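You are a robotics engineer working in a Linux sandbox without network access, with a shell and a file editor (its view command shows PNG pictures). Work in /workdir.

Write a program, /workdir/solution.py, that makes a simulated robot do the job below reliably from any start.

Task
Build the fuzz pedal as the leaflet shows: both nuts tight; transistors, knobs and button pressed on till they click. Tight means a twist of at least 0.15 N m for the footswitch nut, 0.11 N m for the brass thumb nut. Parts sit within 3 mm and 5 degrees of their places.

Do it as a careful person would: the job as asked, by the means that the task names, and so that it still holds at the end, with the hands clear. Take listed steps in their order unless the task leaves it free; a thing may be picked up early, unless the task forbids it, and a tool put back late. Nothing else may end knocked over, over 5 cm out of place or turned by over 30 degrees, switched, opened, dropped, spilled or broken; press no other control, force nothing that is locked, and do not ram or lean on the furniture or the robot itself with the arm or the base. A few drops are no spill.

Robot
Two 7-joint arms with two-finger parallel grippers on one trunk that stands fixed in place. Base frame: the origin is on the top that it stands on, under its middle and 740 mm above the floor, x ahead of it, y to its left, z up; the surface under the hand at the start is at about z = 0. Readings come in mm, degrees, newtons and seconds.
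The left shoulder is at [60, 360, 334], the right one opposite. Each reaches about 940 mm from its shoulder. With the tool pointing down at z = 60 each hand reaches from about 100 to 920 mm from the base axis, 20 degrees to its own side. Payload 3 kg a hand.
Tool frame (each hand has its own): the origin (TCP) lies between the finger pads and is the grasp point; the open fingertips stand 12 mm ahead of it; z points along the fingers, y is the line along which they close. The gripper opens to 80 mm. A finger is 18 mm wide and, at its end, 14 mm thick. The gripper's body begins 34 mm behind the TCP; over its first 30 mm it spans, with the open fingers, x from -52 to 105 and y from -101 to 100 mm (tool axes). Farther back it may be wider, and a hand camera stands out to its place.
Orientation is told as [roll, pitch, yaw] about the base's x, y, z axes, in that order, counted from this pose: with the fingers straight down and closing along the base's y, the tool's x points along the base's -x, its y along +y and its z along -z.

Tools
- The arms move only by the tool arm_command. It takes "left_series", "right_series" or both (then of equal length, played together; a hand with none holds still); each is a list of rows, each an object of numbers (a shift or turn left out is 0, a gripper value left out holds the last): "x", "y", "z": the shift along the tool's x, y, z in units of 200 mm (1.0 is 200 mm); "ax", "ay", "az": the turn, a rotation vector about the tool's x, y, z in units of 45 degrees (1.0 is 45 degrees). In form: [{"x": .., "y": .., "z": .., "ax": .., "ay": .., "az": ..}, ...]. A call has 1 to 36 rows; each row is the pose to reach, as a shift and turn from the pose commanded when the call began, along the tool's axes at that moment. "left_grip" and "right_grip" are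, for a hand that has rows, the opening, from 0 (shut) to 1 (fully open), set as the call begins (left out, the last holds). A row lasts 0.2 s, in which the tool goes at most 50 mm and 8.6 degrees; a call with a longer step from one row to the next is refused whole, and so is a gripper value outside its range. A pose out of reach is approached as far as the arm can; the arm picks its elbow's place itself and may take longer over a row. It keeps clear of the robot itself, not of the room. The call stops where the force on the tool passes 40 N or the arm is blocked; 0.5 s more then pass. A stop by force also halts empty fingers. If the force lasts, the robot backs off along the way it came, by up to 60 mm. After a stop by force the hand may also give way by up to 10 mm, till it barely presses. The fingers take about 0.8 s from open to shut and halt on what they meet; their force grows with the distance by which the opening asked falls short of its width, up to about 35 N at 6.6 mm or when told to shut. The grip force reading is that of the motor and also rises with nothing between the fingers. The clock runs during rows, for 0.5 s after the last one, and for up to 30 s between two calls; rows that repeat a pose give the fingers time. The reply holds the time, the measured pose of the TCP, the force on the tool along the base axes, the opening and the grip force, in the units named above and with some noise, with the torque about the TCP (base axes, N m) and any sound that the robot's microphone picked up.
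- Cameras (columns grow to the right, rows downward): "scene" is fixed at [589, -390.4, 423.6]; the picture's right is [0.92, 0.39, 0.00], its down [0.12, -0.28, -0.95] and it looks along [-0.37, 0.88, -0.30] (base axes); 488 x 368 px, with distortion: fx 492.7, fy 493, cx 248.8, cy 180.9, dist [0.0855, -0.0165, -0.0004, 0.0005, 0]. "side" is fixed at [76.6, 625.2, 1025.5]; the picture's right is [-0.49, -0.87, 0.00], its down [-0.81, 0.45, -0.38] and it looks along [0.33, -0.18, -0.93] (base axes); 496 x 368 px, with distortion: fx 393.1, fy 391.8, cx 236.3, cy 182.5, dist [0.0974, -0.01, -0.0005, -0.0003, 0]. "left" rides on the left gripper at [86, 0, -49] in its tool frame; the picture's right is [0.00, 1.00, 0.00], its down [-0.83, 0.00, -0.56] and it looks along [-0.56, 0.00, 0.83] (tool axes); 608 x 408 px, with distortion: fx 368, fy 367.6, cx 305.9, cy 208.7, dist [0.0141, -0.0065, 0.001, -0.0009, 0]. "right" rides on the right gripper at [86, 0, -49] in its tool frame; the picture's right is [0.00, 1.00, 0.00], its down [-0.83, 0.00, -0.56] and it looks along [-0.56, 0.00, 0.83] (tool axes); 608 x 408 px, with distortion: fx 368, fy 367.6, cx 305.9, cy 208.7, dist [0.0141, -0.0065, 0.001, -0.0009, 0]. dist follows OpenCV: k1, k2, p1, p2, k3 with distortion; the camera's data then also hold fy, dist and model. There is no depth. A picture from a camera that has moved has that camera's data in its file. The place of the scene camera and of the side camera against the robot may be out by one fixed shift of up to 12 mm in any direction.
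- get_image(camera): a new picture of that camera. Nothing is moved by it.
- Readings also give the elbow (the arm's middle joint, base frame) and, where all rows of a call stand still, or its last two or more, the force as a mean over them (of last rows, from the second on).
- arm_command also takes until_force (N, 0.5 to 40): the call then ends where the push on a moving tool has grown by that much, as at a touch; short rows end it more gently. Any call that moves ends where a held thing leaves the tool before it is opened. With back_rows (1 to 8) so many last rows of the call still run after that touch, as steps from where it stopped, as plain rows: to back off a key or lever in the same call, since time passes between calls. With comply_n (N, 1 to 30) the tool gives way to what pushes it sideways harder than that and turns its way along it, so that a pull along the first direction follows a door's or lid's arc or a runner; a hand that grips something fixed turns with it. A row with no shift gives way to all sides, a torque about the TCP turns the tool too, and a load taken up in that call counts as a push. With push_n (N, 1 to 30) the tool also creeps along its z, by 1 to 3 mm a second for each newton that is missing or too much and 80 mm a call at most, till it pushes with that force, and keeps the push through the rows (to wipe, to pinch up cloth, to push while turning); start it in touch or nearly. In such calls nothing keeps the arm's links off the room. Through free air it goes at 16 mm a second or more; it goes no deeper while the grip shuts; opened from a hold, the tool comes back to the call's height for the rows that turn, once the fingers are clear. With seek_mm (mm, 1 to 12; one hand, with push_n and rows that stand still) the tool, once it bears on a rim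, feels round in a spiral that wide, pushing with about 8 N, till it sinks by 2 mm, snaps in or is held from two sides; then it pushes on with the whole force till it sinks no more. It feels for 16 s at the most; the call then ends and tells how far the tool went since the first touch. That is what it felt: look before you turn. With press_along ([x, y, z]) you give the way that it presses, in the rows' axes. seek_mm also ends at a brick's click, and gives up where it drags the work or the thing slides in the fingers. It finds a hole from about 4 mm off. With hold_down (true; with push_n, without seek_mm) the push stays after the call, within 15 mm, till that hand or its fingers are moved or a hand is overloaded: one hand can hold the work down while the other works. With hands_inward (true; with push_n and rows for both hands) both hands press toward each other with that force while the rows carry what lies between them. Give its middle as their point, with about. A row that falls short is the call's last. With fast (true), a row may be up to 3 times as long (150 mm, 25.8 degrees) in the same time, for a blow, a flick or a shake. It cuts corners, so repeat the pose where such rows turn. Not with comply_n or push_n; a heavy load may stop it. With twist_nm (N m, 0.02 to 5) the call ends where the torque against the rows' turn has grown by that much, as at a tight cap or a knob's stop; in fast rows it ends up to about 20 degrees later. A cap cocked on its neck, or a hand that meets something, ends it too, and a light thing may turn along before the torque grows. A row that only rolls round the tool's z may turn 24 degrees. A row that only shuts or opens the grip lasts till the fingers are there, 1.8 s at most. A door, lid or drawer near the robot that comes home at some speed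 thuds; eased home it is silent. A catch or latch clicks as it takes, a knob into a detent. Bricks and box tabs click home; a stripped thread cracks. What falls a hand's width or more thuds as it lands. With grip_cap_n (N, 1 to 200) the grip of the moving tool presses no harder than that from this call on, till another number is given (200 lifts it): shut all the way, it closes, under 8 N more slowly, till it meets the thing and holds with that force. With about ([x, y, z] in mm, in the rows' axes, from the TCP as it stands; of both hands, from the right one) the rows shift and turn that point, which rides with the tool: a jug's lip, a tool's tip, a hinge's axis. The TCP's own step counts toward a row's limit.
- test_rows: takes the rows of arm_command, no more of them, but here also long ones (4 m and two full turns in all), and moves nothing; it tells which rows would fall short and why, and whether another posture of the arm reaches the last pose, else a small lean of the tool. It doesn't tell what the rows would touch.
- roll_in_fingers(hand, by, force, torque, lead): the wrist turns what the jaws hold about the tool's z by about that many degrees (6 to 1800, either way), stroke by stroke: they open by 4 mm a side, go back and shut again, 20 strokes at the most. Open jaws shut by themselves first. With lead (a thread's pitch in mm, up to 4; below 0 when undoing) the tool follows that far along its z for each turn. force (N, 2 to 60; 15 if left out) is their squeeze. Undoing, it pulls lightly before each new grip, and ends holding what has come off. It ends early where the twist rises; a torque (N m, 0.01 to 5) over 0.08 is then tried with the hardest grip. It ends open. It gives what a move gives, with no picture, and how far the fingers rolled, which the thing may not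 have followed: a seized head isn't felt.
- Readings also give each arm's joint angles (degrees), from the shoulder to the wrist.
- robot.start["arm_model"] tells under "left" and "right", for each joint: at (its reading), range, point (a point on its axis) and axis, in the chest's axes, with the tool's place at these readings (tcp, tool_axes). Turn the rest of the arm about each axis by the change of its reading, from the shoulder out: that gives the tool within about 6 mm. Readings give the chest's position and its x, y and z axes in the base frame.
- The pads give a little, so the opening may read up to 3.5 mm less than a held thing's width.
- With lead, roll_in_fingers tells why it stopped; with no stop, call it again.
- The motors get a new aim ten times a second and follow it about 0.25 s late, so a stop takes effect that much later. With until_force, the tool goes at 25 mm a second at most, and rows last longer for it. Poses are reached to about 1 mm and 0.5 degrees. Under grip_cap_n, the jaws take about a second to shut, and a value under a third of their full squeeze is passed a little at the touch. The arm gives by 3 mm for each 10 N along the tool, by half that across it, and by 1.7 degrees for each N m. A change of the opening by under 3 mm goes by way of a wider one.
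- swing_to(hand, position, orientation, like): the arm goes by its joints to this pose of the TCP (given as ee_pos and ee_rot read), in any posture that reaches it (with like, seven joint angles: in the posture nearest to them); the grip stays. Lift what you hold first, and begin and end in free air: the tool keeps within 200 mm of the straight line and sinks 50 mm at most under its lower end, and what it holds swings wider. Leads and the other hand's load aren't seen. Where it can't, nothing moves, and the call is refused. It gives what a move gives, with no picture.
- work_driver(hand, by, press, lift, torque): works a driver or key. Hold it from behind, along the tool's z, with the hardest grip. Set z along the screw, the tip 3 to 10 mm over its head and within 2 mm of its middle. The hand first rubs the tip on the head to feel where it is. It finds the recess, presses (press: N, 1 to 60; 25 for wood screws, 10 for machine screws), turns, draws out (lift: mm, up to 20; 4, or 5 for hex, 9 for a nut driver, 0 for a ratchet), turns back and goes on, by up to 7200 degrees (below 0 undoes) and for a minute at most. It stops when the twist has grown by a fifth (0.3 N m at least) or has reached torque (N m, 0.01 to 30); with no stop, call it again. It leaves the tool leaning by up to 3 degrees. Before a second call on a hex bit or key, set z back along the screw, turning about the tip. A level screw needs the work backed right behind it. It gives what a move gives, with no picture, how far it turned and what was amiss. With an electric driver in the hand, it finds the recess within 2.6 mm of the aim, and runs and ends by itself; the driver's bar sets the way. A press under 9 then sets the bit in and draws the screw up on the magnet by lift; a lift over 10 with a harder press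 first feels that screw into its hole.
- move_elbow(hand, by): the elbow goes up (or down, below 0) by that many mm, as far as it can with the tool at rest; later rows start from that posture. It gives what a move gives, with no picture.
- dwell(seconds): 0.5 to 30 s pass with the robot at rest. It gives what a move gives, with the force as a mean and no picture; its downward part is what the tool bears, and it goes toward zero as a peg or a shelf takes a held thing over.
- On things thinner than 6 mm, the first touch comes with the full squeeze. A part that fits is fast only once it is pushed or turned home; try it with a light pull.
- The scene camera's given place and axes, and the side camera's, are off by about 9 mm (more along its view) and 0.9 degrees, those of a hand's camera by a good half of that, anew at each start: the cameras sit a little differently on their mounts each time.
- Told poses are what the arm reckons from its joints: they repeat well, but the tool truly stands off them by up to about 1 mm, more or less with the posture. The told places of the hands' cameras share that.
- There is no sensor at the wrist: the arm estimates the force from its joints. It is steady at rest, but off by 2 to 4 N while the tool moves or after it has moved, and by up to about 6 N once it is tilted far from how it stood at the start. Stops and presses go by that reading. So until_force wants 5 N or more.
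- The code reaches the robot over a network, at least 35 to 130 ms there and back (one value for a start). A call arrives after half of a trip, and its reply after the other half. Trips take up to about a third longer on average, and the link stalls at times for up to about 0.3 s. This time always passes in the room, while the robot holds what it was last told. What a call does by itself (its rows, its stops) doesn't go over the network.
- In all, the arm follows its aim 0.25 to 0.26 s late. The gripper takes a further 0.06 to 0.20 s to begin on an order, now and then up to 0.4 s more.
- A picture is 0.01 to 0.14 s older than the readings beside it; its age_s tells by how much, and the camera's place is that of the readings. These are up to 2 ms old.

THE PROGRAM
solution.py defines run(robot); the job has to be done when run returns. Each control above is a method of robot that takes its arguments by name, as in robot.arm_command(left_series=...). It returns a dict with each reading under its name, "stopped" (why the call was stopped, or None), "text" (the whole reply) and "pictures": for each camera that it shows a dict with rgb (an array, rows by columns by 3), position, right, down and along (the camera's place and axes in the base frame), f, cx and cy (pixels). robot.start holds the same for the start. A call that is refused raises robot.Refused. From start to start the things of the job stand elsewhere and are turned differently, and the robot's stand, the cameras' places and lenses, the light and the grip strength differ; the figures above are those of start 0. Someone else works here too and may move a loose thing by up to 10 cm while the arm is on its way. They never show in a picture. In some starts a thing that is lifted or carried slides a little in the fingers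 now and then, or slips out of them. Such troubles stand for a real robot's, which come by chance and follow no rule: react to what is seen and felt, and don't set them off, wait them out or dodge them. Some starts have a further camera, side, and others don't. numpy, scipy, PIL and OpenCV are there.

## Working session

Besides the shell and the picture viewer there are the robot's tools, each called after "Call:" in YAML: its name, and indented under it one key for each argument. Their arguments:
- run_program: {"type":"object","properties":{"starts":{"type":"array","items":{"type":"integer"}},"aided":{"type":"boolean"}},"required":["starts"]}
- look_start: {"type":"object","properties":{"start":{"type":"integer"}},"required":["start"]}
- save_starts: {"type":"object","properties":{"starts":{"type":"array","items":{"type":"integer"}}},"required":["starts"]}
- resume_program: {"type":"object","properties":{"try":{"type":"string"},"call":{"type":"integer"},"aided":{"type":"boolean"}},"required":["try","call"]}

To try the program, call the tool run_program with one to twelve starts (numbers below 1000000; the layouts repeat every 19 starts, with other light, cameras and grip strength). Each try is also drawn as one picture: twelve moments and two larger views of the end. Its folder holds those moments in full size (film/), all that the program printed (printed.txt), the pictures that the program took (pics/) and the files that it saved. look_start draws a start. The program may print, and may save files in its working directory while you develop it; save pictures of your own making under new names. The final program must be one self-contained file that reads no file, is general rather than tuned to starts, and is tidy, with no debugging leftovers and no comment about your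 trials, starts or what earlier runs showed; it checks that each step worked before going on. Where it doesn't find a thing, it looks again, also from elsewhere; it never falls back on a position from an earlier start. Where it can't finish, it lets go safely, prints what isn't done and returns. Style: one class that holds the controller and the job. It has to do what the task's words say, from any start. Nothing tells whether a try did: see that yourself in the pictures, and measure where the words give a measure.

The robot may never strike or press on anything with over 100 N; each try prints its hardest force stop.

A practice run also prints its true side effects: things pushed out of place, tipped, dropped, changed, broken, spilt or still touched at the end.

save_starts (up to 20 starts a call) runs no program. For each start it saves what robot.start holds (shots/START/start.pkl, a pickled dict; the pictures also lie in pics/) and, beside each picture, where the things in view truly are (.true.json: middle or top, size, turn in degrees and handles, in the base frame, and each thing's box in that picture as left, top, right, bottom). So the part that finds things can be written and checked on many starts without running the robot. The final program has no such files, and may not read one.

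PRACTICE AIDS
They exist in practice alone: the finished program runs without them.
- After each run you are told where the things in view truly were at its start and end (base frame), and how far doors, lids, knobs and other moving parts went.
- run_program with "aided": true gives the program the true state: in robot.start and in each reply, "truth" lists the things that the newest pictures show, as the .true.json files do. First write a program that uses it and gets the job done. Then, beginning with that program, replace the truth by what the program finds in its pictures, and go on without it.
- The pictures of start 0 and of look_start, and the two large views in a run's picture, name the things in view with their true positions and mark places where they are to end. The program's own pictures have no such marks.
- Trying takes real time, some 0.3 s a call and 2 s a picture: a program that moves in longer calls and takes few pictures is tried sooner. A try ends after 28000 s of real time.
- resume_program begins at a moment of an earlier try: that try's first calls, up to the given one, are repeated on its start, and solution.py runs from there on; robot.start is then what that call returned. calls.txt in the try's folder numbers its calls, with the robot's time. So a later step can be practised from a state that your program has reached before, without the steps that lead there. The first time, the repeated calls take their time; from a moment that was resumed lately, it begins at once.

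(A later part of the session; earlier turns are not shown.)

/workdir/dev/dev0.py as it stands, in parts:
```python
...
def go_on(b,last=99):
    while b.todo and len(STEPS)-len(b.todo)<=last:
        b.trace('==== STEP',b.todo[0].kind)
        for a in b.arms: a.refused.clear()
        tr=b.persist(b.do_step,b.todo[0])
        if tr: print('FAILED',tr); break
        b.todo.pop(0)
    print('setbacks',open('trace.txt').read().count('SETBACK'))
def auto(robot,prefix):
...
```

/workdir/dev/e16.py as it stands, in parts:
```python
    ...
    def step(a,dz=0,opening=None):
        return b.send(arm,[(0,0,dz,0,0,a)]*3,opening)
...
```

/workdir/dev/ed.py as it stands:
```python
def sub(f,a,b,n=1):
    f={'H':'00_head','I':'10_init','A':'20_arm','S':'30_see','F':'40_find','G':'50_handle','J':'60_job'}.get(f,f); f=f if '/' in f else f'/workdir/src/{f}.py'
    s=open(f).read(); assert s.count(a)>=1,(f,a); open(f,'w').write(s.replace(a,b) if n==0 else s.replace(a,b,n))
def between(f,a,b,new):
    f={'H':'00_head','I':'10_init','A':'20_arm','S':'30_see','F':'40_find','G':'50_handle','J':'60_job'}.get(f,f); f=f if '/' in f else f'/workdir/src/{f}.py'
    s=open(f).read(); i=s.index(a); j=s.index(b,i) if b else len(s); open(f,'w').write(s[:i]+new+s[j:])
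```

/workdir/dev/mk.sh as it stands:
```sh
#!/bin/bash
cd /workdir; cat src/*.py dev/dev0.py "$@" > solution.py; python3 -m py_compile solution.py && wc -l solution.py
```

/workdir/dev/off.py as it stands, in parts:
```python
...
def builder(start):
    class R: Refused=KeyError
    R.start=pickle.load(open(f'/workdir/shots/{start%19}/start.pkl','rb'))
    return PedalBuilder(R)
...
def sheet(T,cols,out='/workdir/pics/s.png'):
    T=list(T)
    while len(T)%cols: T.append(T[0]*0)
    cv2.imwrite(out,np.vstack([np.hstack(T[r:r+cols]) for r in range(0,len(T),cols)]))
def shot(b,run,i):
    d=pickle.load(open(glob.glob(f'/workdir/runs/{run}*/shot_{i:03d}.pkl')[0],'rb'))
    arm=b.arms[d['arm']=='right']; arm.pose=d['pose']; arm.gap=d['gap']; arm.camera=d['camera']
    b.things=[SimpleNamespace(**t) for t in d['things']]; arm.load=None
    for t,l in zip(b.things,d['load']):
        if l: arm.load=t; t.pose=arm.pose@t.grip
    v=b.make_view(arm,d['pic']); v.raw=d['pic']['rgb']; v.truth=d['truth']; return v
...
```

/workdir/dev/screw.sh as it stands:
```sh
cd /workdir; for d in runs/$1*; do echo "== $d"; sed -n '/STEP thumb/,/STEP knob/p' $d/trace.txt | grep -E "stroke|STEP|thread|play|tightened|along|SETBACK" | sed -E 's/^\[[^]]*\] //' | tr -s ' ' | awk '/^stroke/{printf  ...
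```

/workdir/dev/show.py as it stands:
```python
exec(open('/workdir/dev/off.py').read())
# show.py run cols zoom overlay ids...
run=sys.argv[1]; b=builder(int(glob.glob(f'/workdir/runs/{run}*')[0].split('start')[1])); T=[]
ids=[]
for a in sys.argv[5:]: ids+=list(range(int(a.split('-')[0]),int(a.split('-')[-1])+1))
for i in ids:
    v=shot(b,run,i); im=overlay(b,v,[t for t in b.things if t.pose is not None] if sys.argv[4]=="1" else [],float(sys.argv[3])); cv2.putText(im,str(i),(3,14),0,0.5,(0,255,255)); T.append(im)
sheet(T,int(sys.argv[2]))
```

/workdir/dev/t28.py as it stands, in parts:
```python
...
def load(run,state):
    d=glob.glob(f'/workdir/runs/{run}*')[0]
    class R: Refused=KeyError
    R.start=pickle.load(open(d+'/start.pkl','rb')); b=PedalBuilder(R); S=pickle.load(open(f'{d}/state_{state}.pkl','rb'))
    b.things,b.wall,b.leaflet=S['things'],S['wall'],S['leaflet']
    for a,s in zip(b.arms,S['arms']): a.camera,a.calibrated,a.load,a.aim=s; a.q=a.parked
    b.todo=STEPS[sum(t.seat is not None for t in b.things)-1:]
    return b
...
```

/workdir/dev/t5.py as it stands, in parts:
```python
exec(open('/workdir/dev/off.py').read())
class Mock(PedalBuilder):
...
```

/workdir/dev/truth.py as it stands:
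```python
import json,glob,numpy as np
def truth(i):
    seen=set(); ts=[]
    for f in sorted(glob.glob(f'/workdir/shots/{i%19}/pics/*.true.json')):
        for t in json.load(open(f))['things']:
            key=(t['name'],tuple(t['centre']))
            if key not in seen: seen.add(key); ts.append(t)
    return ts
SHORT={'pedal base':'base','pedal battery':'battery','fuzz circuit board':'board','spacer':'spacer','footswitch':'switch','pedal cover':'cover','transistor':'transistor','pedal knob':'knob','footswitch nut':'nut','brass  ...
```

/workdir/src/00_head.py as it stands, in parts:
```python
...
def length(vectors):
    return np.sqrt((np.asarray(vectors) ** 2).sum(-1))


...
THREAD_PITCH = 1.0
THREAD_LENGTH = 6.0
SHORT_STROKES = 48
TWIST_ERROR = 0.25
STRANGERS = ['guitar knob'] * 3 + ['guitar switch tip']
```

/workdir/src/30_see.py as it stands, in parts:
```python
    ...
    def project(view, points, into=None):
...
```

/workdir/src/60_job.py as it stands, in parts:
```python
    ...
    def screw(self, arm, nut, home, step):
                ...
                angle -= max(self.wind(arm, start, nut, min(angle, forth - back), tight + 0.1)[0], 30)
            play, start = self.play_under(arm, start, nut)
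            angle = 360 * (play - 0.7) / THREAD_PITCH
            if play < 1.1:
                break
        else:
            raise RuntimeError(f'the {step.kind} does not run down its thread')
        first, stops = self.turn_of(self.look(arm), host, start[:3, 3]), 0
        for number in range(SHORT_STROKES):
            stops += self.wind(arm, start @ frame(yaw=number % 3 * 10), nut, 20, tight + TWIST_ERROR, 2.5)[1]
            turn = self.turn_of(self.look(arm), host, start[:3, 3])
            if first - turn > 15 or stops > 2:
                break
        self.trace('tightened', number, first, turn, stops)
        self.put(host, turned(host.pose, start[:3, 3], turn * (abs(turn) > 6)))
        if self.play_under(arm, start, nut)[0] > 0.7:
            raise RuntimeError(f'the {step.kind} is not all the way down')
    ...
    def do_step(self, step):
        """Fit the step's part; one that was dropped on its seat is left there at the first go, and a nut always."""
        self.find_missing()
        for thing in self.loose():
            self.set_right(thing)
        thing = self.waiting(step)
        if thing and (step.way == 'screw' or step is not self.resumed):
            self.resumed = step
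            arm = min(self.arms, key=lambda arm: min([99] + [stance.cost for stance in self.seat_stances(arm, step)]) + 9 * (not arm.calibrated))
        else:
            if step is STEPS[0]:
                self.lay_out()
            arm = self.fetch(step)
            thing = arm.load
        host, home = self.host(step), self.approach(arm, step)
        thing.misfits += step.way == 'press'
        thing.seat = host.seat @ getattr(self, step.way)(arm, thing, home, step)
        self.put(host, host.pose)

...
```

Call:
resume_program:
  try: "059_start136"
  call: 436
  aided: true

```text
start 136: the program ran to its end; ended at 1436 s after 484 calls; force stops 0; side effects: none; picture: runs/061_start136/film.png
truly, at the start (base frame, mm): pedal base middle [286.0, 208.0, 29.0], turned 92.0 degrees; pedal battery middle [435.0, 274.0, 9.0], turned 29.0 degrees; fuzz circuit board middle [233.0, -33.0, 18.0], turned -178.0 degrees; spacer middle [384.0, 61.0, 9.0], turned -169.0 degrees; spacer middle [409.0, 177.0, 9.0], turned 39.0 degrees; footswitch middle [482.0, -78.0, 25.0], turned -169.0 degrees; pedal cover middle [378.0, 412.0, 22.0], turned -155.0 degrees; transistor middle [299.0, 20.0, 8.0], turned -33.0 degrees; pedal knob middle [248.0, 457.0, 8.0], turned 6.0 degrees; transistor middle [473.0, 194.0, 8.0], turned -154.0 degrees; pedal knob middle [97.0, 189.0, 8.0], turned 20.0 degrees; footswitch nut middle [409.0, 129.0, 5.0], turned -113.0 degrees; brass thumb nut middle [438.0, 219.0, 6.0], turned 35.0 degrees; footswitch button middle [195.0, 306.0, 6.0], turned -13.0 degrees; pedal leaflet middle [601.0, 221.0, 133.0], turned -88.0 degrees; switch tip middle [436.0, -135.0, 9.0], turned -90.0 degrees
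truly, at the end (base frame, mm): pedal base middle [288.0, 209.0, 29.0], turned 92.0 degrees; fuzz circuit board middle [261.0, 209.0, 44.0], turned 93.0 degrees; footswitch middle [350.0, 212.0, 43.0], turned -178.0 degrees; pedal cover middle [289.0, 210.0, 28.0], turned 93.0 degrees; pedal knob middle [248.0, 457.0, 8.0], turned 6.0 degrees; pedal knob middle [339.0, 63.0, 9.0], turned -30.0 degrees; footswitch nut middle [350.0, 212.0, 54.0], turned 2.0 degrees; brass thumb nut middle [218.0, 207.0, 54.0], turned 76.0 degrees; footswitch button middle [291.0, 10.0, 6.0], turned 26.0 degrees; pedal leaflet middle [601.0, 221.0, 133.0], turned -88.0 degrees; control knob middle [366.0, -135.0, 8.0], turned -90.0 degrees; control knob middle [301.0, -135.0, 8.0], turned -90.0 degrees; switch tip middle [436.0, -135.0, 9.0], turned -90.0 degrees; control knob middle [236.0, -135.0, 8.0], turned -90.0 degrees; black pickup middle [396.0, -205.0, 16.0], turned -94.0 degrees; cream pickup middle [266.0, -205.0, 16.0], turned -85.0 degrees
059_start136 state_176.pkl 2.6
setbacks 2
```

```bash
cd /workdir && sed '/STEP thumb/q' runs/061_start136/trace.txt; grep -vE "swing ended|gripped|stroke|turn |along" runs/061_start136/trace.txt | tr -s ' ' | cut -c1-150 | head -80; sed -i 's/(-?)//' dev/screw.sh; bash dev/screw.sh 061 2500; grep -E "\] turn " runs/061_start136/trace.txt | awk '{printf "%s/%s ",$5,$6}'
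```

```text
[0s #0 p-1] ==== STEP thumb nut
[0s #0 p-1] ==== STEP thumb nut
[0s #0 p-1] pick knob right 5.91 [ -9. 0. 7. -127.28 0. -127.28]
[648s #5 p0] locate knob 0.54 120 [-0.03 -0.21 0.52 4.61 -0. 0. ]
[650s #7 p1] locate knob 0.47 240 [ 0.23 -0.04 0.05 -0.86 -0. -0. ]
[652s #10 p2] in hand 0.24 68 [ 0.06 -0.1 -0. -0.24 -0. -0. ]
[664s #17 p2] pick knob left 3.12 [ -8.05 0. 11.73 0. 135. 0. ]
[673s #22 p3] locate knob 0.56 121 [-0.01 -0.32 -1.55 0.45 -0. -0. ]
[675s #24 p4] locate knob 0.39 208 [-0.01 0.02 -0.01 -0.02 -0. 0. ]
[675s #24 p4] SETBACK the knob is not where it was
[685s #34 p8] survey 4 ['l', 'l', 'l', 'l'] [ 0 0 4 14 73]
[685s #34 p8] found knob 0.72 [287.74 63.44 8. ] 70.10 False
[685s #34 p8] pick knob left 2.51 [ -8.05 0. 11.73 0. 135. 0. ]
[693s #36 p9] locate knob 0.58 121 [-0.01 -1.5 1.1 -3.98 -0. -0. ]
[695s #38 p10] locate knob 0.54 210 [ 0.01 0.09 -0.25 0.55 0. 0. ]
[698s #41 p11] in hand 0.30 39 [-0.05 0.19 0. 0.04 -0. 0. ]
[712s #49 p11] pick thumb nut left 4.96 [ 0. 0. 16.85 -0. -160. -0. ]
[719s #52 p12] locate thumb nut 0.89 92 [-2.84 -0.45 0. 0. -0. -0. ]
[721s #54 p13] locate thumb nut 0.57 186 [ 0.49 0.49 0.07 0. -0. -0. ]
[723s #57 p14] in hand 0.86 59 [ 0.01 0.62 0.79 -0. -0. 0. ]
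[734s #64 p14] pick thumb nut right 4.75 [ 0. 0. 14.5 0. 180. 0. ]
[743s #69 p15] locate thumb nut 0.90 93 [-1.39 -0.45 0.05 -0. -0. 0. ]
[745s #71 p16] locate thumb nut 0.77 187 [-0.01 -0.1 0.1 -0. -0. -0. ]
[748s #74 p17] in hand 0.70 57 [-0. -0.96 -0.23 0. -0. 0. ]
[752s #77 p18] locate cover 0.88 198 [-0.34 0.09 -0.39 0. 0. -0.16]
[752s #77 p18] grip thumb nut 0.62 0.81 0.47 [ 0.41 0.02 0.03 -0. -1.47 0. ]
[753s #79 p19] locate cover 0.83 328 [-0.03 0.18 -0.34 0. 0. 0.13]
[753s #79 p19] grip thumb nut 0.65 0.63 0.35 [ 0.29 -0.02 -0.1 0. -0.6 0. ]
[754s #80 p19] over [ 0.31 -0.5 -10.96 -0. 0.2 0.27]
[756s #81 p19] down 9 [ 0.1 -0.49 -1.96 -0. 0.2 0.27] [-2.4 2.4 1. ]
[771s #87 p19] SETBACK the fingers did not close on the thumb nut
[780s #95 p22] survey 3 ['r', 'r', 'r'] [ 0 0 37 54]
[842s #136 p37] survey 15 ['r', 'r', 'r', 'r', 'l', 'l', 'l', 'l', 'l', 'l', 'r', 'r', 'r', 'l', 'r'] [ 4 15 53 142 236 99 46 10 5]
[842s #136 p37] found thumb nut 0.76 [227.55 1.73 7.8 ] 163.74 False
[842s #136 p37] pick thumb nut right 3.00 [ -5.7 0. 5. -69.28 69.28 -69.28]
[862s #139 p38] locate thumb nut 0.78 94 [-0.06 1.86 -0.29 -0.81 -0. 0. ]
[864s #141 p39] locate thumb nut 0.66 154 [-0.03 -0.04 0. -0.22 -0. 0. ]
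[866s #144 p40] in hand 1.00 8 [ 0.67 -0.01 0. 0.11 0. 0. ]
[877s #151 p40] pick thumb nut right 3.58 [ -8.38 -0. 11.57 -158.93 0. -84.5 ]
[882s #154 p41] locate thumb nut 0.87 93 [ 0.08 -0.29 -0.14 -0.44 -0. -0. ]
[883s #156 p42] locate thumb nut 0.91 184 [ 0.18 -0.04 -0.27 0.26 0. 0. ]
[886s #159 p43] in hand 0.60 45 [-0.02 -0.26 -0. 0.07 -0. -0. ]
[902s #167 p43] pick thumb nut right 4.82 [ 0. 0. 14.5 0. 180. 0. ]
[908s #170 p44] locate thumb nut 0.95 93 [-1.11 -0.58 -0.01 0. -0. 0. ]
[910s #172 p45] locate thumb nut 0.92 187 [-0.08 0.04 0.34 -0. -0. 0. ]
[912s #175 p46] in hand 0.73 58 [-0. -0.01 -0.21 0. -0. -0. ]
[920s #178 p47] locate cover 0.82 214 [-0.81 -0.54 -0.33 -0. 0. -0.04]
[920s #178 p47] grip thumb nut 0.76 0.85 0.52 [-0.03 0.03 0.4 -0. -0.73 0. ]
[922s #180 p48] locate cover 0.83 336 [ 0.54 0.06 -0.75 -0. 0. 0.11]
[922s #180 p48] grip thumb nut 0.81 0.91 0.53 [-0.09 0.02 0.39 -0. -0.7 0. ]
[923s #181 p48] over [ -0.43 -0.32 -10.86 0.1 -0. -0.11]
[924s #182 p48] down 9 [-0.42 -0.1 -0.96 0.1 -0. -0.11] [-1.6 2.2 1.1]
[952s #195 p48] play 5.20 [10.86 -5.34]
[1015s #220 p48] play 0.70 [ 8.3 -3.4]
[1160s #317 p73] tightened 23 2 -2 0
[1171s #324 p73] play 0.00 [ 7.4 -3.6]
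[1172s #325 p73] saved 325
[1172s #325 p73] ==== STEP footswitch nut
[1172s #325 p73] pick footswitch nut right 2.70 [ 0. 0. 14.5 0. 180. 0. ]
[1179s #329 p74] locate footswitch nut 0.54 134 [-0.48 -1.17 -0.02 -0. -0. -0. ]
[1181s #331 p75] locate footswitch nut 0.56 269 [-0.81 0.33 -0.02 -0. -0. -0. ]
[1183s #334 p75] true in hand [-0.8 0.8 -0.8] tilt 180 yaw -14
[1183s #334 p76] in hand 0.58 92 [ 0. -0.45 0.16 -0. -0. -0. ]
[1186s #337 p76] true in hand [-1. 0.2 -0.8] tilt 180 yaw -14
[1186s #337 p77] locate cover 0.93 192 [-1.62 -1.37 -0.49 -0. -0. 0.4 ]
[1186s #337 p77] grip footswitch nut 0.66 0.68 0.15 [ 0.09 0.02 -0.02 -0. -0.51 0. ]
[1188s #339 p77] true in hand [-0.5 1.4 0. ] tilt 180 yaw -14
[1188s #339 p78] locate cover 0.88 339 [ 0.17 0.45 -0.46 -0. 0. -0.1 ]
[1188s #339 p78] grip footswitch nut 0.66 0.69 0.11 [ 0.06 0. -0.06 -0. -0.18 0. ]
[1189s #340 p78] over [ 0.05 -0.07 -22.57 -0. 0.1 -0.3 ]
[1192s #341 p78] down 9 [ 0.48 0.28 -0.27 -0. 0.1 -0.3 ] [-2.6 1.4 0.5]
[1218s #354 p78] play 4.70 [ 9.47 -4.23]
[1279s #379 p78] play 1.00 [ 6.5 -3.5]
[1422s #476 p103] tightened 23 -2 10 0
[1434s #483 p103] play -0.20 [ 5.2 -3.6]
[1436s #484 p103] saved 484
== runs/061_start136

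 STEP thumb nut | SETBACK the knob is not where it was 139 110 | SETBACK the fingers did not close on the thumb nut 140 110 | play 5.20 [10.86 -5.34] 279 280 281 280 280 217 | play 0.70 [ 8.3 -3.4] (0/0) 19 (0/0) 20 (0/0) 19 (0/0) 20 (0/0) 20 (0/0) 20 (0/0) 20 (0/0) 20 (0/0) 20 (0/0) 20 (0/0) 20 (0/0) 19 (0/0) 19 (0/0) 20 (0/0) 20 (0/0) 20 (0/0) 20 (0/0) 19 (0/0) 20 (0/0) 20 (0/0) 20 (0/0) 20 (0/0) 20 (0/0) 19 (0/0) | tightened 23 2 -2 0 | play 0.00 [ 7.4 -3.6] 
 STEP footswitch nut 140 110 | play 4.70 [ 9.47 -4.23] 280 280 280 279 280 38 | play 1.00 [ 6.5 -3.5] (93/108) 20 (93/89) 20 (93/69) 20 (93/49) 20 (93/30) 20 (93/11) 19 (93/-9) 20 (93/-29) 20 (93/-49) 20 (93/-67) 20 (93/-86) 20 (93/-106) 20 (93/-126) 20 (93/-146) 20 (93/-166) 20 (93/175) 20 (93/155) 20 (93/136) 20 (93/117) 20 (93/99) 20 (93/79) 20 (93/60) 20 (93/41) 20 (93/21) 20 (93/2) | tightened 23 -2 10 0 | play -0.20 [ 5.2 -3.6] 

2/0.90 2/0.91 2/0.92 -2/0.90 2/0.90 2/0.91 -2/0.91 3/0.90 -1/0.91 -2/0.91 2/0.90 2/0.90 -2/0.90 3/0.90 2/0.91 -2/0.90 3/0.90 2/0.91 -2/0.91 3/0.89 2/0.91 -2/0.90 3/0.89 2/0.91 -2/0.90 -2/0.92 -1/0.91 0/0.91 1/0.93 -1/0.91 0/0.91 1/0.93 -2/0.91 0/0.90 10/0.93 -1/0.91 1/0.91 1/0.93 -2/0.91 0/0.91 9/0.92 -2/0.91 1/0.91 10/0.93 -1/0.91 0/0.90 10/0.93 -2/0.91 1/0.91 10/0.93 
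```

```bash
cd /workdir && grep -A12 -m1 "down 9" runs/061_start136/trace.txt | cut -c1-220; grep -A8 "#182" runs/061_start136/trace.txt | cut -c1-220 | head -9; python3 dev/show.py 061_start136 3 0.85 0 17-19 46-48; grep -E "^5[12][0-9] " runs/061_start136/calls.txt | head -20;  ls runs/061_start136/film
```

```text
[756s #81 p19] down 9 [ 0.1  -0.49 -1.96 -0.    0.2   0.27] [-2.4  2.4  1. ]
[758s #82 p19] stroke 140 139.90 False 5.06 15.20
[768s #85 p19] stroke 110 110.47 False -1.04 5.00
[771s #87 p19] SETBACK the fingers did not close on the thumb nut
[775s #90 p19] swing ended elsewhere right [  -3.   18.   71. -136.  -22.  165. -141.] [  -4.   19.   72. -136.  -26.  164. -138.]
[780s #95 p22] survey 3 ['r', 'r', 'r'] [ 0  0 37 54]
[784s #96 p22] swing ended elsewhere right [ -10.    3.   78. -133.  -14.  138.  -71.] [  -6.    2.   74. -133.  -13.  138.  -72.]
[804s #112 p28] swing ended elsewhere left [ -72.   -3.  -11. -136.    5.  127.  -11.] [ -68.   -3.  -15. -136.    6.  127.  -11.]
[807s #114 p29] swing ended elsewhere left [ -66.    9.   26. -122.   -6.  122.  -51.] [ -60.    9.   20. -122.   -5.  122.  -52.]
[842s #136 p37] survey 15 ['r', 'r', 'r', 'r', 'l', 'l', 'l', 'l', 'l', 'l', 'r', 'r', 'r', 'l', 'r'] [  4  15  53 142 236  99  46  10   5]
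[842s #136 p37] found thumb nut 0.76 [227.55   1.73   7.8 ] 163.74 False
[842s #136 p37] pick thumb nut right 3.00 [ -5.7    0.     5.   -69.28  69.28 -69.28]
[862s #139 p38] locate thumb nut 0.78 94 [-0.06  1.86 -0.29 -0.81 -0.    0.  ]
[924s #182 p48] down 9 [-0.42 -0.1  -0.96  0.1  -0.   -0.11] [-1.6  2.2  1.1]
[927s #183 p48] stroke 140 140.00 False 3.56 15.20
[936s #186 p48] stroke 110 110.59 False -0.04 15.20
[952s #195 p48] play 5.20 [10.86 -5.34]
[956s #196 p48] stroke 280 279.89 False -0.70 15.40
[964s #199 p48] stroke 280 280.19 False -0.90 15.20
[974s #202 p48] stroke 280 281.19 False -1.00 15.20
[982s #205 p48] stroke 280 280.29 False -0.80 15.20
[992s #208 p48] stroke 280 280.79 False -1.20 15.20
510 747.7 s get_image
511 748.9 s arm_command
512 751.5 s swing_to
513 751.6 s get_image
514 753.2 s arm_command
515 753.2 s get_image
516 754.2 s arm_command
517 755.9 s arm_command
518 758.4 s arm_command
519 761.6 s arm_command
520 766.2 s arm_command
521 768.4 s arm_command
522 770.6 s arm_command
523 771.4 s arm_command
524 772.4 s arm_command
525 773.2 s arm_command
526 775.3 s swing_to
527 775.4 s get_image
528 777.4 s swing_to
529 777.5 s get_image
00_636s.png
01_670s.png
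02_743s.png
03_784s.png
04_870s.png
05_920s.png
06_1020s.png
07_1076s.png
08_1194s.png
09_1258s.png
10_1395s.png
11_1436s.png
```

View /workdir/pics/s.png

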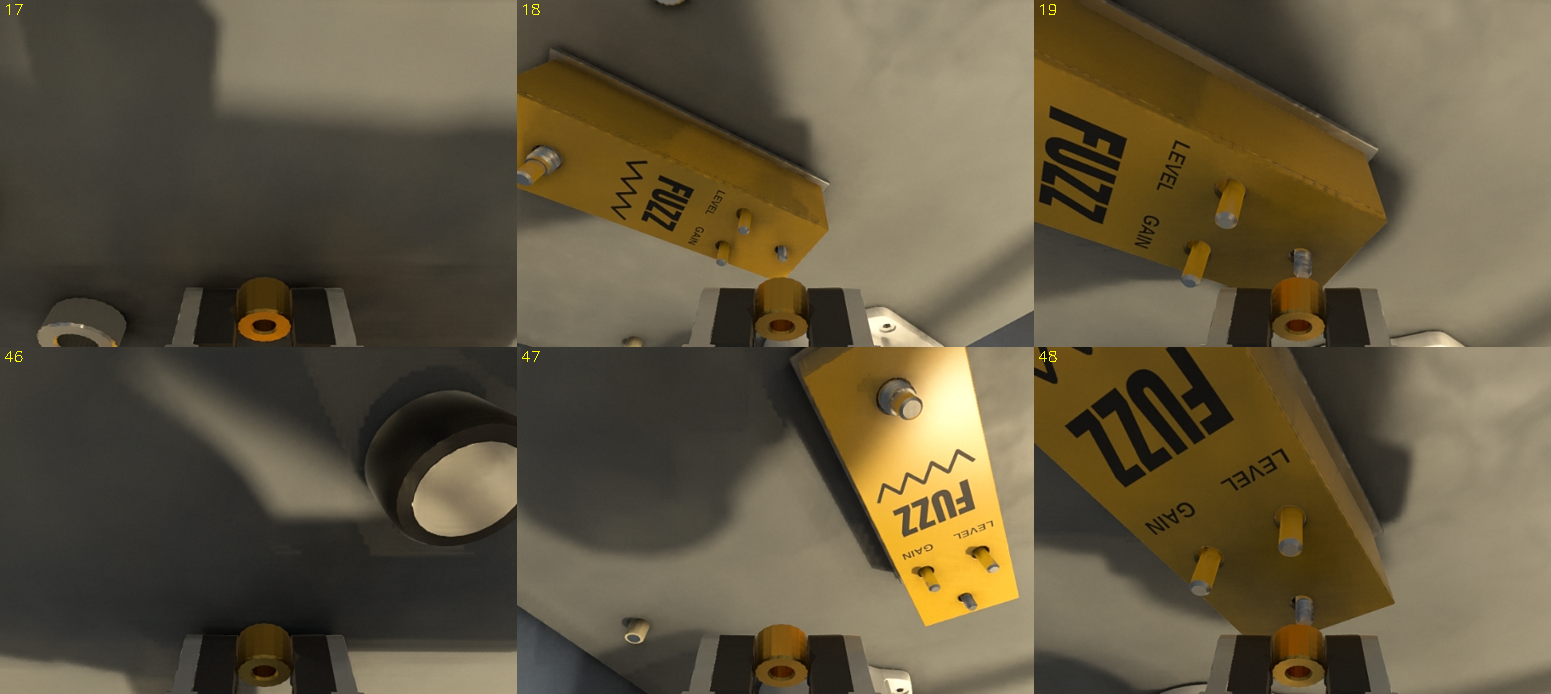

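```bash
cd /workdir && for d in runs/05[0-6]* runs/061*; do echo -n "$d: "; sed -n '/STEP thumb/,/STEP knob/p' $d/trace.txt | grep -A2 -E "down 9" | tr -s ' ' | sed -E 's/^\[[^]]*\] //; s/\[ /[/' | awk '/^down/{printf "| down %s %s %s ", $3,$4,$5} /^stroke/{printf "z%s ",$5}'; echo; done | grep down; python3 - <<'EOF'
import pickle
for i in (3,17,19,22,37,40,44,46,48,50,72,74,77,103):
    d=pickle.load(open(f'/workdir/runs/061_start136/shot_{i:03d}.pkl','rb'))
    print(i,None if d['truth'] is None else [(t['name'],t['centre'],t['tilt']) for t in d['truth'] if 'thumb' in t['name']])
EOF
```

```text
runs/052_start111: | down [-0.04 0.45 -0.27 z2.67 | down [0.11 -0.55 -0.12 z2.72 
runs/052_start112: | down [0.24 -0.05 -0.82 z3.32 | down [-0.56 0.7 -0.27 z3.67 z-0.73 
runs/052_start114: | down [-0.3 -0.63 0.79 z1.51 | down [-0.03 -0.78 0.5 z1.40 
runs/052_start116: | down [-0.45 0.23 -0.65 z2.86 | down [-1.17 -0.08 -4.32 | down [1.06 -0.32 -0.62 z3.22 
runs/052_start123: | down [-1.12 0.17 0.36 z2.04 | down [0.36 0.39 -0.36 z2.86 
runs/056_start134: | down [0.27 0.19 -0.37 z2.77 | down [0.18 0.27 0.06 z2.64 z0.24 
runs/056_start135: | down [0.28 0.04 0.15 z2.55 z-0.75 | down [0.01 0.15 -0.75 z3.25 
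runs/056_start136: | down [-0.41 0.64 -0.6 z3.40 | down [-0.21 -0.18 0.06 z3.14 
runs/056_start137: | down [0.04 0.33 -0.97 z3.87 | down [0.36 0.29 -0.67 z3.57 
runs/056_start138: | down [0.26 0.14 0.02 z2.58 | down [-0.23 -0.53 -3.57 | down [1.29 0.85 -0.17 z3.07 
runs/056_start140: | down [0.37 -0.5 -0.87 z3.47 z0.27 | down [0.24 -0.23 -0.64 z3.44 
runs/056_start141: | down [-0.23 0.37 0.18 z2.41 | down [-0.77 -0.2 -1.29 z4.00 
runs/056_start144: | down [-0.21 0.05 -0.57 z3.17 | down [-0.67 -0.1 0.05 z2.85 
runs/056_start145: | down [0.38 -0.02 -0.69 z3.89 z0.09 | down [0.52 0.25 0.32 z2.38 
runs/061_start136: | down [0.1 -0.49 -1.96 z5.06 z-1.04 | down [-0.42 -0.1 -0.96 z3.56 z-0.04 | down [0.48 0.28 -0.27 z2.77 z-0.63 
3 []
17 []
19 []
22 []
37 []
40 []
44 []
46 []
48 []
50 []
72 []
74 []
77 [('brass thumb nut', [218.0, 206.0, 54.0], 0)]
103 [('brass thumb nut', [218.0, 207.0, 54.0], 0)]sed: can't read runs/051_start16/trace.txt: No such file or directory
sed: can't read runs/054_start116/trace.txt: No such file or directory
sed: can't read runs/055_start116/trace.txt: No such file or directory
```

```bash
cd /workdir && python3 - <<'EOF'
import pickle
for i in (77,80,103):
    d=pickle.load(open(f'/workdir/runs/061_start136/shot_{i:03d}.pkl','rb'))
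    print(i,[(t['name'],t['centre'],t['tilt']) for t in d['truth'] if t['name'] in('footswitch nut','pedal knob','footswitch button')])
exec(open('dev/ed.py').read())
sub('J',"thing.misfits += step.way == 'press'","thing.misfits += step.way != 'lay'")
sub('H','THREAD_LENGTH = 6.0\nSHORT_STROKES = 48\n','THREAD_LENGTH = 5.5\nTIGHTENING_STROKES = 42\n')
sub('J','for number in range(SHORT_STROKES):','for number in range(TIGHTENING_STROKES + int(18 * play / THREAD_PITCH)):')
EOF
cat > dev/e34.py <<'EOF'
def run(robot):
    b=auto(robot,'061')
    go_on(b,12)
EOF
bash dev/mk.sh dev/e34.py; tail -1 runs/061_start136/calls.txt; python3 dev/show.py 061_start136 3 0.85 0 9-11 74-76
```

```text
77 [('pedal knob', [248.0, 457.0, 8.0], 0), ('pedal knob', [339.0, 63.0, 9.0], 90), ('footswitch nut', [296.0, 150.0, 125.0], 180), ('footswitch button', [291.0, 10.0, 6.0], 180)]
80 [('pedal knob', [248.0, 457.0, 8.0], 0), ('pedal knob', [339.0, 63.0, 9.0], 90), ('footswitch nut', [350.0, 213.0, 54.0], 180), ('footswitch button', [291.0, 10.0, 6.0], 180)]
103 [('pedal knob', [248.0, 457.0, 8.0], 0), ('pedal knob', [339.0, 63.0, 9.0], 90), ('footswitch nut', [350.0, 212.0, 54.0], 180), ('footswitch button', [291.0, 10.0, 6.0], 180)]
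2056 solution.py
920 1435.6 s arm_command
```

Call:
resume_program:
  try: "061_start136"
  call: 920
  aided: true

```text
start 136: the program ran to its end; ended at 1621 s after 113 calls; force stops 0; side effects: none; picture: runs/062_start136/film.png
truly, at the start (base frame, mm): pedal base middle [286.0, 208.0, 29.0], turned 92.0 degrees; pedal battery middle [435.0, 274.0, 9.0], turned 29.0 degrees; fuzz circuit board middle [233.0, -33.0, 18.0], turned -178.0 degrees; spacer middle [384.0, 61.0, 9.0], turned -169.0 degrees; spacer middle [409.0, 177.0, 9.0], turned 39.0 degrees; footswitch middle [482.0, -78.0, 25.0], turned -169.0 degrees; pedal cover middle [378.0, 412.0, 22.0], turned -155.0 degrees; transistor middle [299.0, 20.0, 8.0], turned -33.0 degrees; pedal knob middle [248.0, 457.0, 8.0], turned 6.0 degrees; transistor middle [473.0, 194.0, 8.0], turned -154.0 degrees; pedal knob middle [97.0, 189.0, 8.0], turned 20.0 degrees; footswitch nut middle [409.0, 129.0, 5.0], turned -113.0 degrees; brass thumb nut middle [438.0, 219.0, 6.0], turned 35.0 degrees; footswitch button middle [195.0, 306.0, 6.0], turned -13.0 degrees; pedal leaflet middle [601.0, 221.0, 133.0], turned -88.0 degrees; switch tip middle [436.0, -135.0, 9.0], turned -90.0 degrees
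truly, at the end (base frame, mm): pedal base middle [288.0, 209.0, 29.0], turned 92.0 degrees; fuzz circuit board middle [261.0, 209.0, 44.0], turned 93.0 degrees; footswitch middle [350.0, 212.0, 43.0], turned -178.0 degrees; pedal cover middle [289.0, 210.0, 28.0], turned 93.0 degrees; pedal knob middle [248.0, 457.0, 8.0], turned 6.0 degrees; pedal knob middle [351.0, 71.0, 8.0], turned 179.0 degrees; footswitch nut middle [350.0, 212.0, 54.0], turned 2.0 degrees; brass thumb nut middle [218.0, 207.0, 54.0], turned 76.0 degrees; footswitch button middle [291.0, 11.0, 6.0], turned 26.0 degrees; pedal leaflet middle [601.0, 221.0, 133.0], turned -88.0 degrees; switch tip middle [436.0, -135.0, 9.0], turned -90.0 degrees; control knob middle [366.0, -135.0, 8.0], turned -90.0 degrees; control knob middle [301.0, -135.0, 8.0], turned -90.0 degrees
061_start136 state_484.pkl 1.1
FAILED the knob is not where it was
setbacks 7
```

```bash
cd /workdir && grep -vE "swing ended|gripped|stroke|turn |along" runs/062_start136/trace.txt | tr -s ' ' | cut -c1-150 | head -40; cp pics/s.png pics/a.png; python3 dev/show.py 062_start136 3 0.85 0 0-5; python3 -c "
import cv2,numpy as np
cv2.imwrite('pics/s.png',np.vstack([cv2.imread(f'pics/{n}.png') for n in 'as']))"
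```

```text
[0s #0 p-1] ==== STEP knob
[0s #0 p-1] pick knob right 1.79 [ 0. 0. 15. 0. 180. 0.]
[1439s #3 p0] locate knob 0.23 120 [ 2.05 -11.1 -0. 0. -0. -0.01]
[1439s #3 p0] SETBACK the knob is not where it was
[1445s #9 p3] survey 3 ['r', 'r', 'r'] [ 0 1 9 84]
[1445s #9 p3] found knob 0.45 [338.36 61.45 0. ] -0.03 True
[1445s #9 p3] pick knob right 2.22 [ 0. 0. 15. 0. 180. 0.]
[1449s #11 p4] locate knob 0.30 119 [-0.18 -3.14 -0.03 -0. -0. 0.02]
[1449s #11 p4] SETBACK the knob is not where it was
[1453s #15 p6] survey 2 ['r', 'r'] [ 0 6 87]
[1453s #15 p6] found knob 0.57 [342.93 69.57 8. ] -120.11 False
[1453s #15 p6] pick knob left 5.10 [ -8.05 0. 11.73 0. 135. 0. ]
[1462s #19 p7] locate knob 0.62 121 [-0.02 0.77 -0.3 0.21 -0. 0. ]
[1464s #21 p8] locate knob 0.49 208 [-0.08 -0.13 0.77 -0.11 -0. -0. ]
[1467s #24 p8] true in hand [ 1. -0. -0.3] tilt 91 yaw -178
[1467s #24 p9] in hand 0.33 50 [-0.29 0.08 0.02 -0.21 -0. 0. ]
[1482s #32 p9] pick knob right 3.44 [ 0. 0. 15. 0. 180. 0.]
[1491s #36 p10] locate knob 0.37 119 [-1.18 -0.32 0. -0. -0. 0. ]
[1491s #36 p10] SETBACK the knob is not where it was
[1498s #42 p13] survey 3 ['r', 'r', 'r'] [ 0 0 33 61]
[1554s #78 p28] survey 15 ['r', 'r', 'r', 'r', 'r', 'l', 'l', 'l', 'l', 'l', 'l', 'l', 'r', 'r', 'r'] [ 4 18 56 161 157 119 68 27]
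[1554s #78 p28] found knob 0.55 [365.42 228.94 56.54] -90.82 False
[1554s #78 p28] pick knob left 10.07 [ -8.05 0. 11.73 0. 135. 0. ]
[1568s #81 p29] locate knob 0.49 121 [-0. -0.36 10.72 -0.03 0. -0. ]
[1570s #83 p30] locate knob 0.35 208 [-0.02 -0.01 0.02 0.04 0. -0. ]
[1570s #83 p30] SETBACK the knob is not where it was
[1581s #93 p34] survey 4 ['l', 'l', 'l', 'l'] [ 0 0 2 11 80]
[1581s #93 p34] found knob 0.63 [365.2 228.78 56.54] 91.20 False
[1581s #93 p34] pick knob left 10.28 [ -8.05 0. 11.73 0. 135. 0. ]
[1586s #95 p35] locate knob 0.41 121 [-0.01 -0.66 10.74 -5. -0. 0. ]
[1586s #95 p35] SETBACK the knob is not where it was
[1594s #101 p38] survey 3 ['l', 'l', 'l'] [ 0 5 18 70]
[1594s #101 p38] found knob 0.54 [358.99 236.78 56.54] 4.90 False
[1594s #101 p38] pick knob right 9.21 [ -9. 0. 7. -69.28 69.28 -69.28]
[1605s #105 p39] locate knob 0.25 120 [-0.01 -7.85 5.39 -0.05 -0. -0. ]
[1605s #105 p39] SETBACK the knob is not where it was
[1613s #111 p42] survey 3 ['r', 'r', 'r'] [ 0 0 20 69]
[1613s #111 p42] found knob 0.44 [359.5 233.42 56.54] 0.10 False
[1613s #111 p42] pick knob right 12.18 [-11.35 0. 7. -58.63 83.74 -83.74]
[1620s #113 p43] locate knob 0.35 121 [ 0.01 0.12 1.14 0.05 -0. -0. ]
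```

View /workdir/pics/s.png

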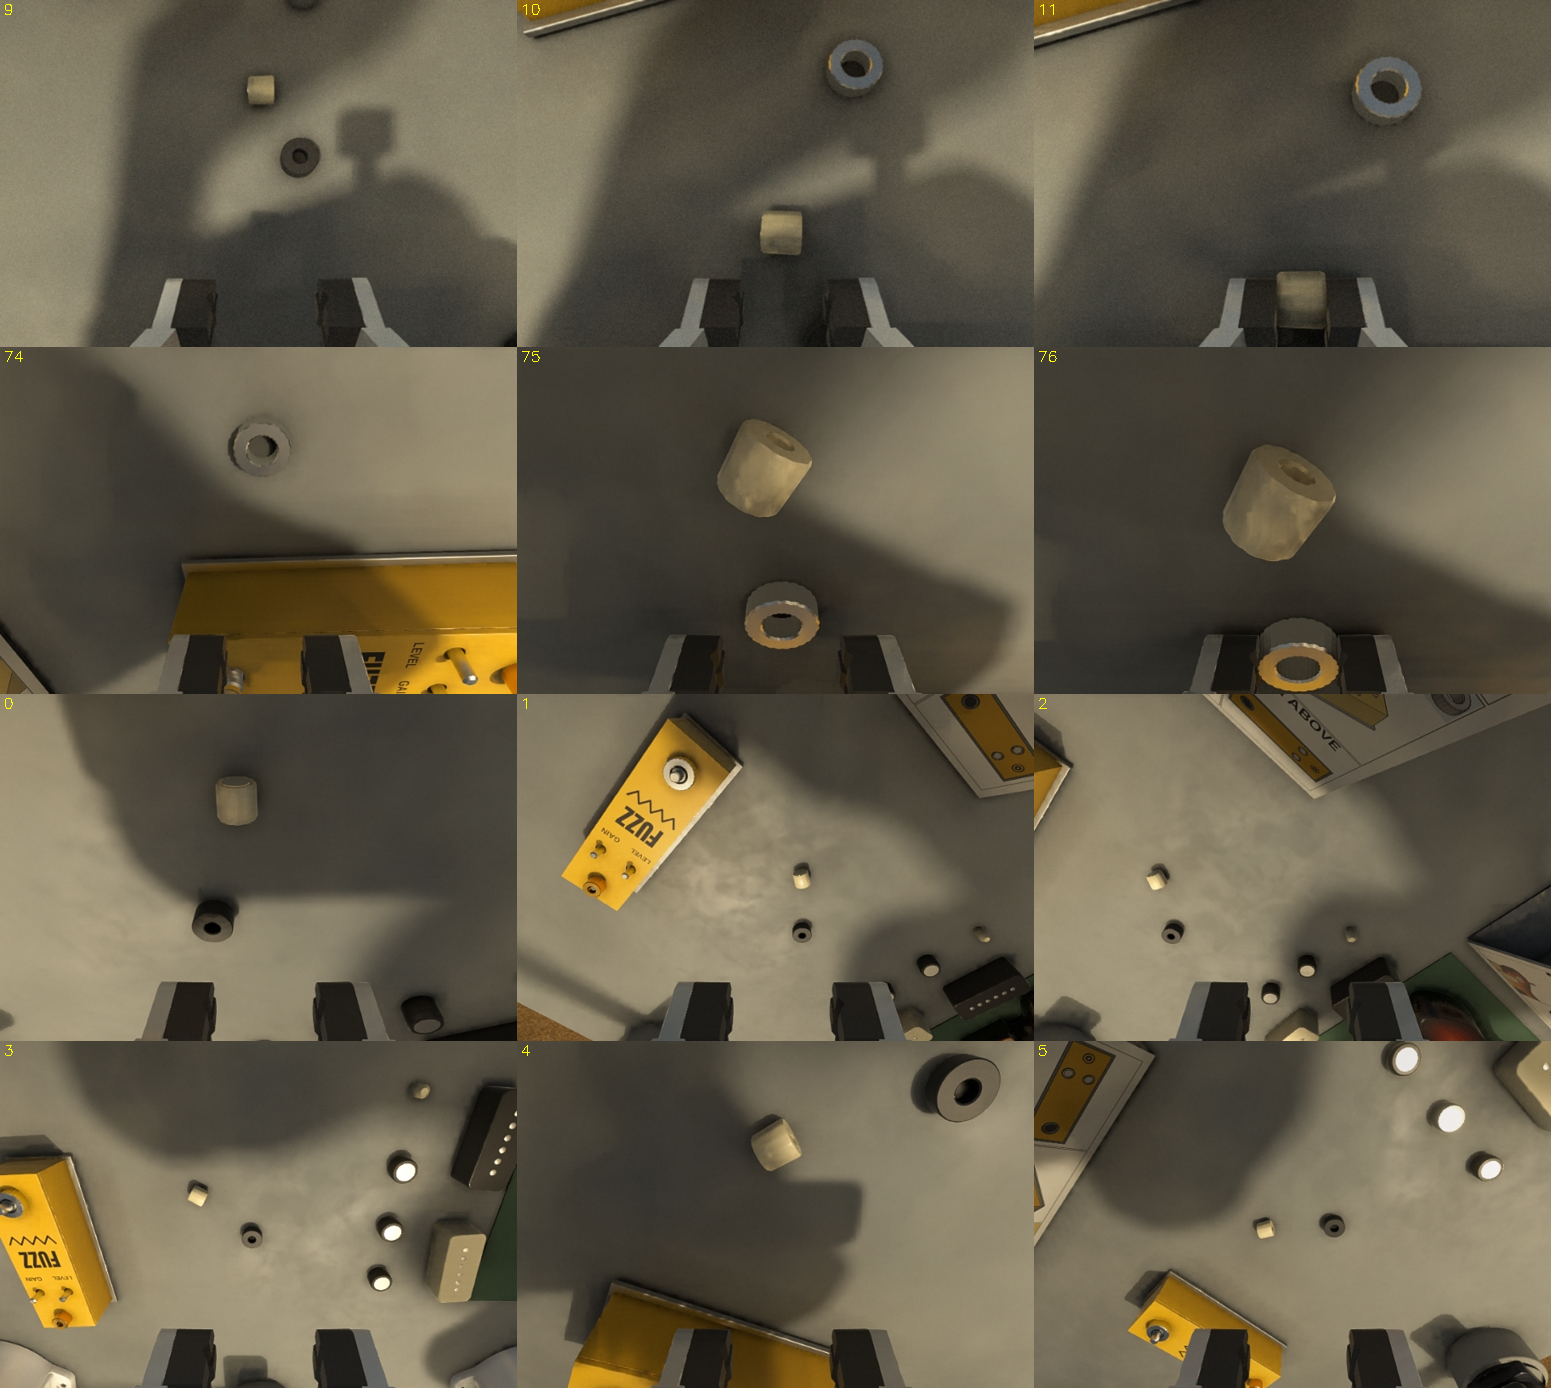

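```bash
cd /workdir && python3 - <<'EOF'
exec(open('/workdir/dev/off.py').read())
T=[]
for run,name,ids in (('061_start136','pedal knob',(75,76)),('062_start136','pedal knob',(0,4,8,10)),('059_start136','pedal knob',(28,29,30,32)),('059_start136','footswitch button',(34,38)),('062_start136','footswitch button',(0,4)),('056_start141','pedal knob',(188,189))):
    b=builder(int(run[-3:]))
    for i in ids:
        v=shot(b,run,i); c=[t for t in v.truth if t['name']==name]
        if not c: print('none',run,i); continue
        t=sorted(c,key=lambda t:length(t['centre']-v.tool[:3,3]))[0]
        p=b.project(v,np.array([t['centre']],float))[0]; d=length((v.tool@v.arm.camera)[:3,3]-t['centre']); s=int(368*34/d)
        im=cv2.resize(cv2.getRectSubPix(np.ascontiguousarray(v.raw[...,::-1]),(s,s),(float(p[0]),float(p[1]))),(320,320),interpolation=cv2.INTER_CUBIC).astype(float)
        im=(im*220/np.percentile(im[...,2],97)).clip(0,255).astype(np.uint8); cv2.putText(im,f"{i} {t['tilt']} {t['size']}",(3,14),0,0.5,(0,255,255)); T.append(im)
sheet(T,4)
EOF
```

```text
none 061_start136 75
```

View /workdir/pics/s.png

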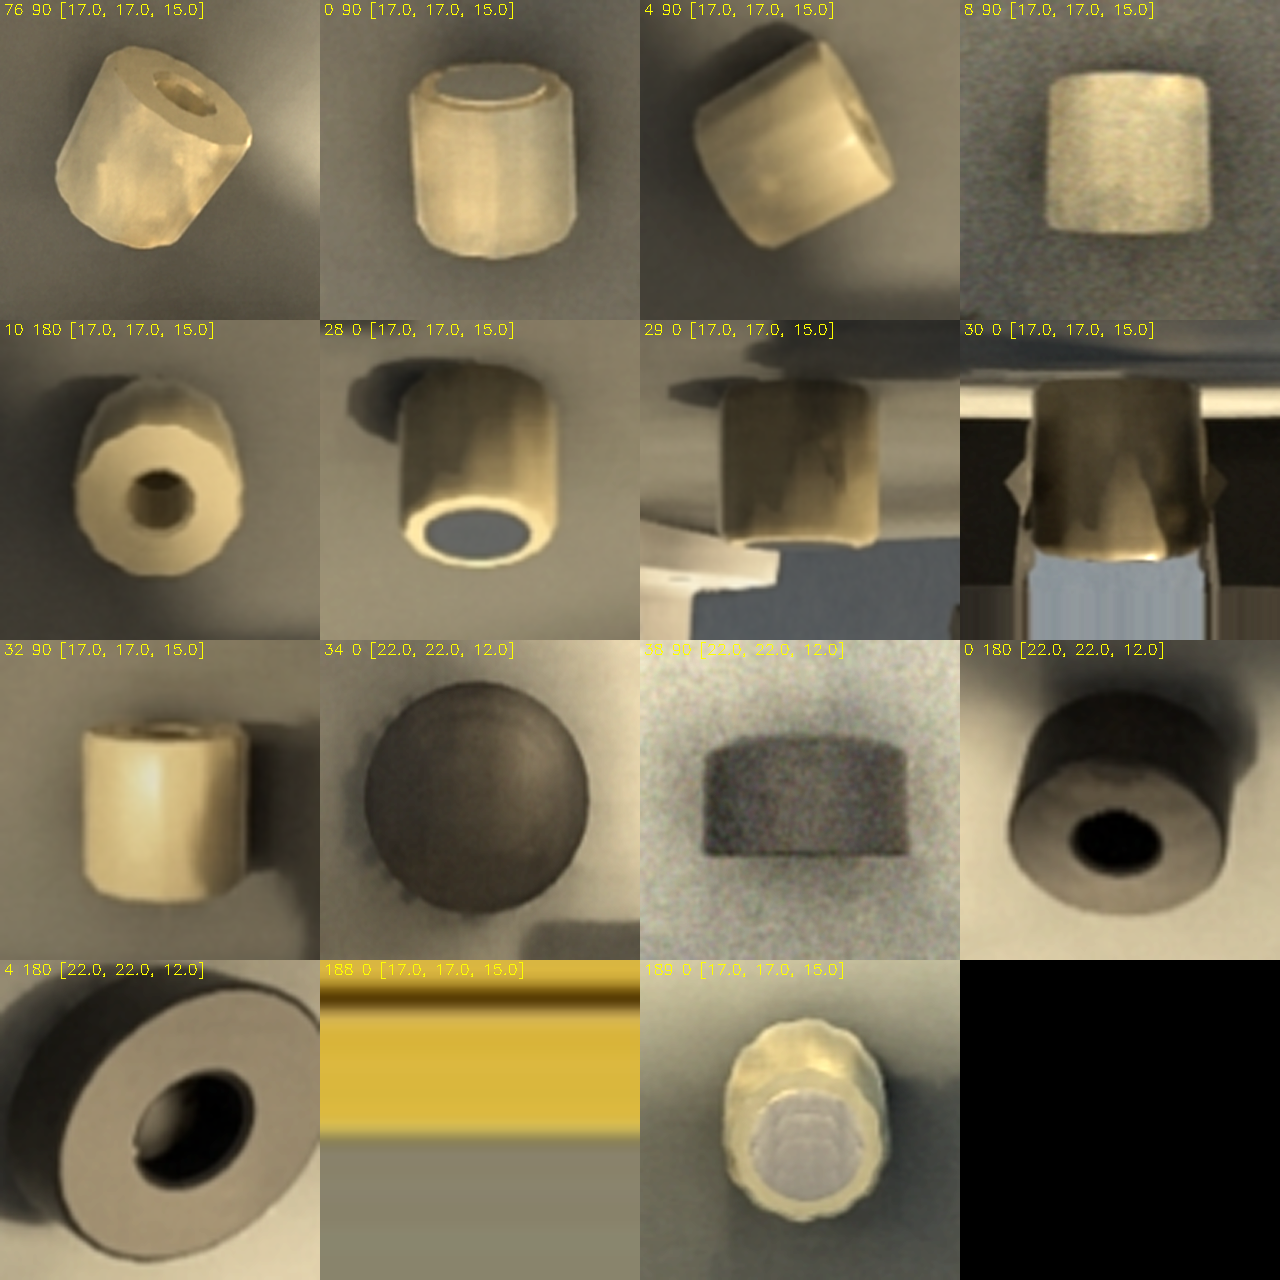

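```bash
cd /workdir && cat dev/t14.py dev/t26.py; ls runs/05[0-5]* -d
```

```text
exec(open('/workdir/dev/off.py').read())
ALL=[k for k,*_ in SEATS]+['base']+['guitar knob']*3+['guitar switch tip']
for s in map(int,sys.argv[1:]):
    b,views=survey_data(s); views=views[2:]; spots=b.table_spots(); t0=time.time()
    b.things=[SimpleNamespace(kind=k,pose=None,seat=None,near=None) for k in ALL]
    b.detect(b.things,views,spots); out=[]
    for k in b.things:
        if k.pose is not None: k.score=max(c.score for c in b.candidates if c.kind==k.kind and length(c.pose[:3,3]-k.pose[:3,3])<.01)
    for t in b.true:
        near=[k for k in b.things if k.pose is not None and length(k.pose[:2,3]-t.pose[:2,3])<10]
        riv=max([(k.score,k.kind) for k in b.candidates if k.kind!=t.kind and length(k.pose[:2,3]-t.pose[:2,3])<10],default=(0,''))
        if not near or near[0].kind!=t.kind: out.append(f'!!MISS {t.kind} {t.pose[:2,3]} {[(k.kind,k.score) for k in near]}'); continue
        k=near[0]; o=offset(t.pose,k.pose); m=360/len(SYMMETRY.get(k.kind,[0]*9999)); a=(o[5]+m/2)%m-m/2
        out.append(f"{t.kind[:2]+t.kind[-1]} {k.score*100:.0f}"+(f'!({riv[1]} {riv[0]*100:.0f})' if riv[0]>k.score-.15 else '')+(f'!{o[:2]} {a:.0f}' if length(o[:2])>3 or abs(a)>4 else ''))
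    F=sorted([k for k in b.candidates if all(length(k.pose[:2,3]-t.pose[:2,3])>=10 for t in b.true) and not b.overlaps(k)],key=lambda k:-k.score)
    print('start',s,f'{time.time()-t0:.0f}s',*out,'\n    false',[(k.kind,k.pose[:2,3].round().tolist(),round(float(k.score),2)) for k in F[:2]],flush=True)
exec(open('/workdir/dev/off.py').read())
run=sys.argv[1]; ids=list(map(int,sys.argv[2:]))
b=builder(int(run.split('start')[1])); st=sorted(glob.glob(f'/workdir/runs/{run}/state_*.pkl'))
S=pickle.load(open(st[-1],'rb')); b.wall,b.leaflet=S['wall'],S['leaflet']
for a in b.arms: a.calibrated=True
views=[shot(b,run,i) for i in ids]
for t in b.things:
    if not hasattr(t,'near'): t.near=None
b.todo=STEPS[sum(t.seat is not None for t in b.things)-1:]
b.trace=lambda *w: print(*w)
miss=b.missing(); print([(t.kind,t.near) for t in miss])
spots=np.unique(np.vstack([b.table_spots(t.near,135) for t in miss]),axis=0); t0=time.time()
b.detect(miss,views,spots); print(time.time()-t0)
for c in sorted(b.candidates,key=lambda c:-c.score)[:6]: print(c.kind,round(c.score,2),c.pose[:3,3],c.pose[:3,2])
for t in views[-1].truth or []:
    if KIND.get(t['name']) in [m.kind for m in miss]: print(t['name'],t['centre'],t['yaw'],t['tilt'])
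sheet([overlay(b,v,[m for m in miss if m.pose is not None],3,(300,300)) for v in views],4)
runs/050_start100
runs/051_start16
runs/052_start111
runs/052_start112
runs/052_start113
runs/052_start114
runs/052_start116
runs/052_start123
runs/053_start113
runs/054_start116
runs/055_start116
```

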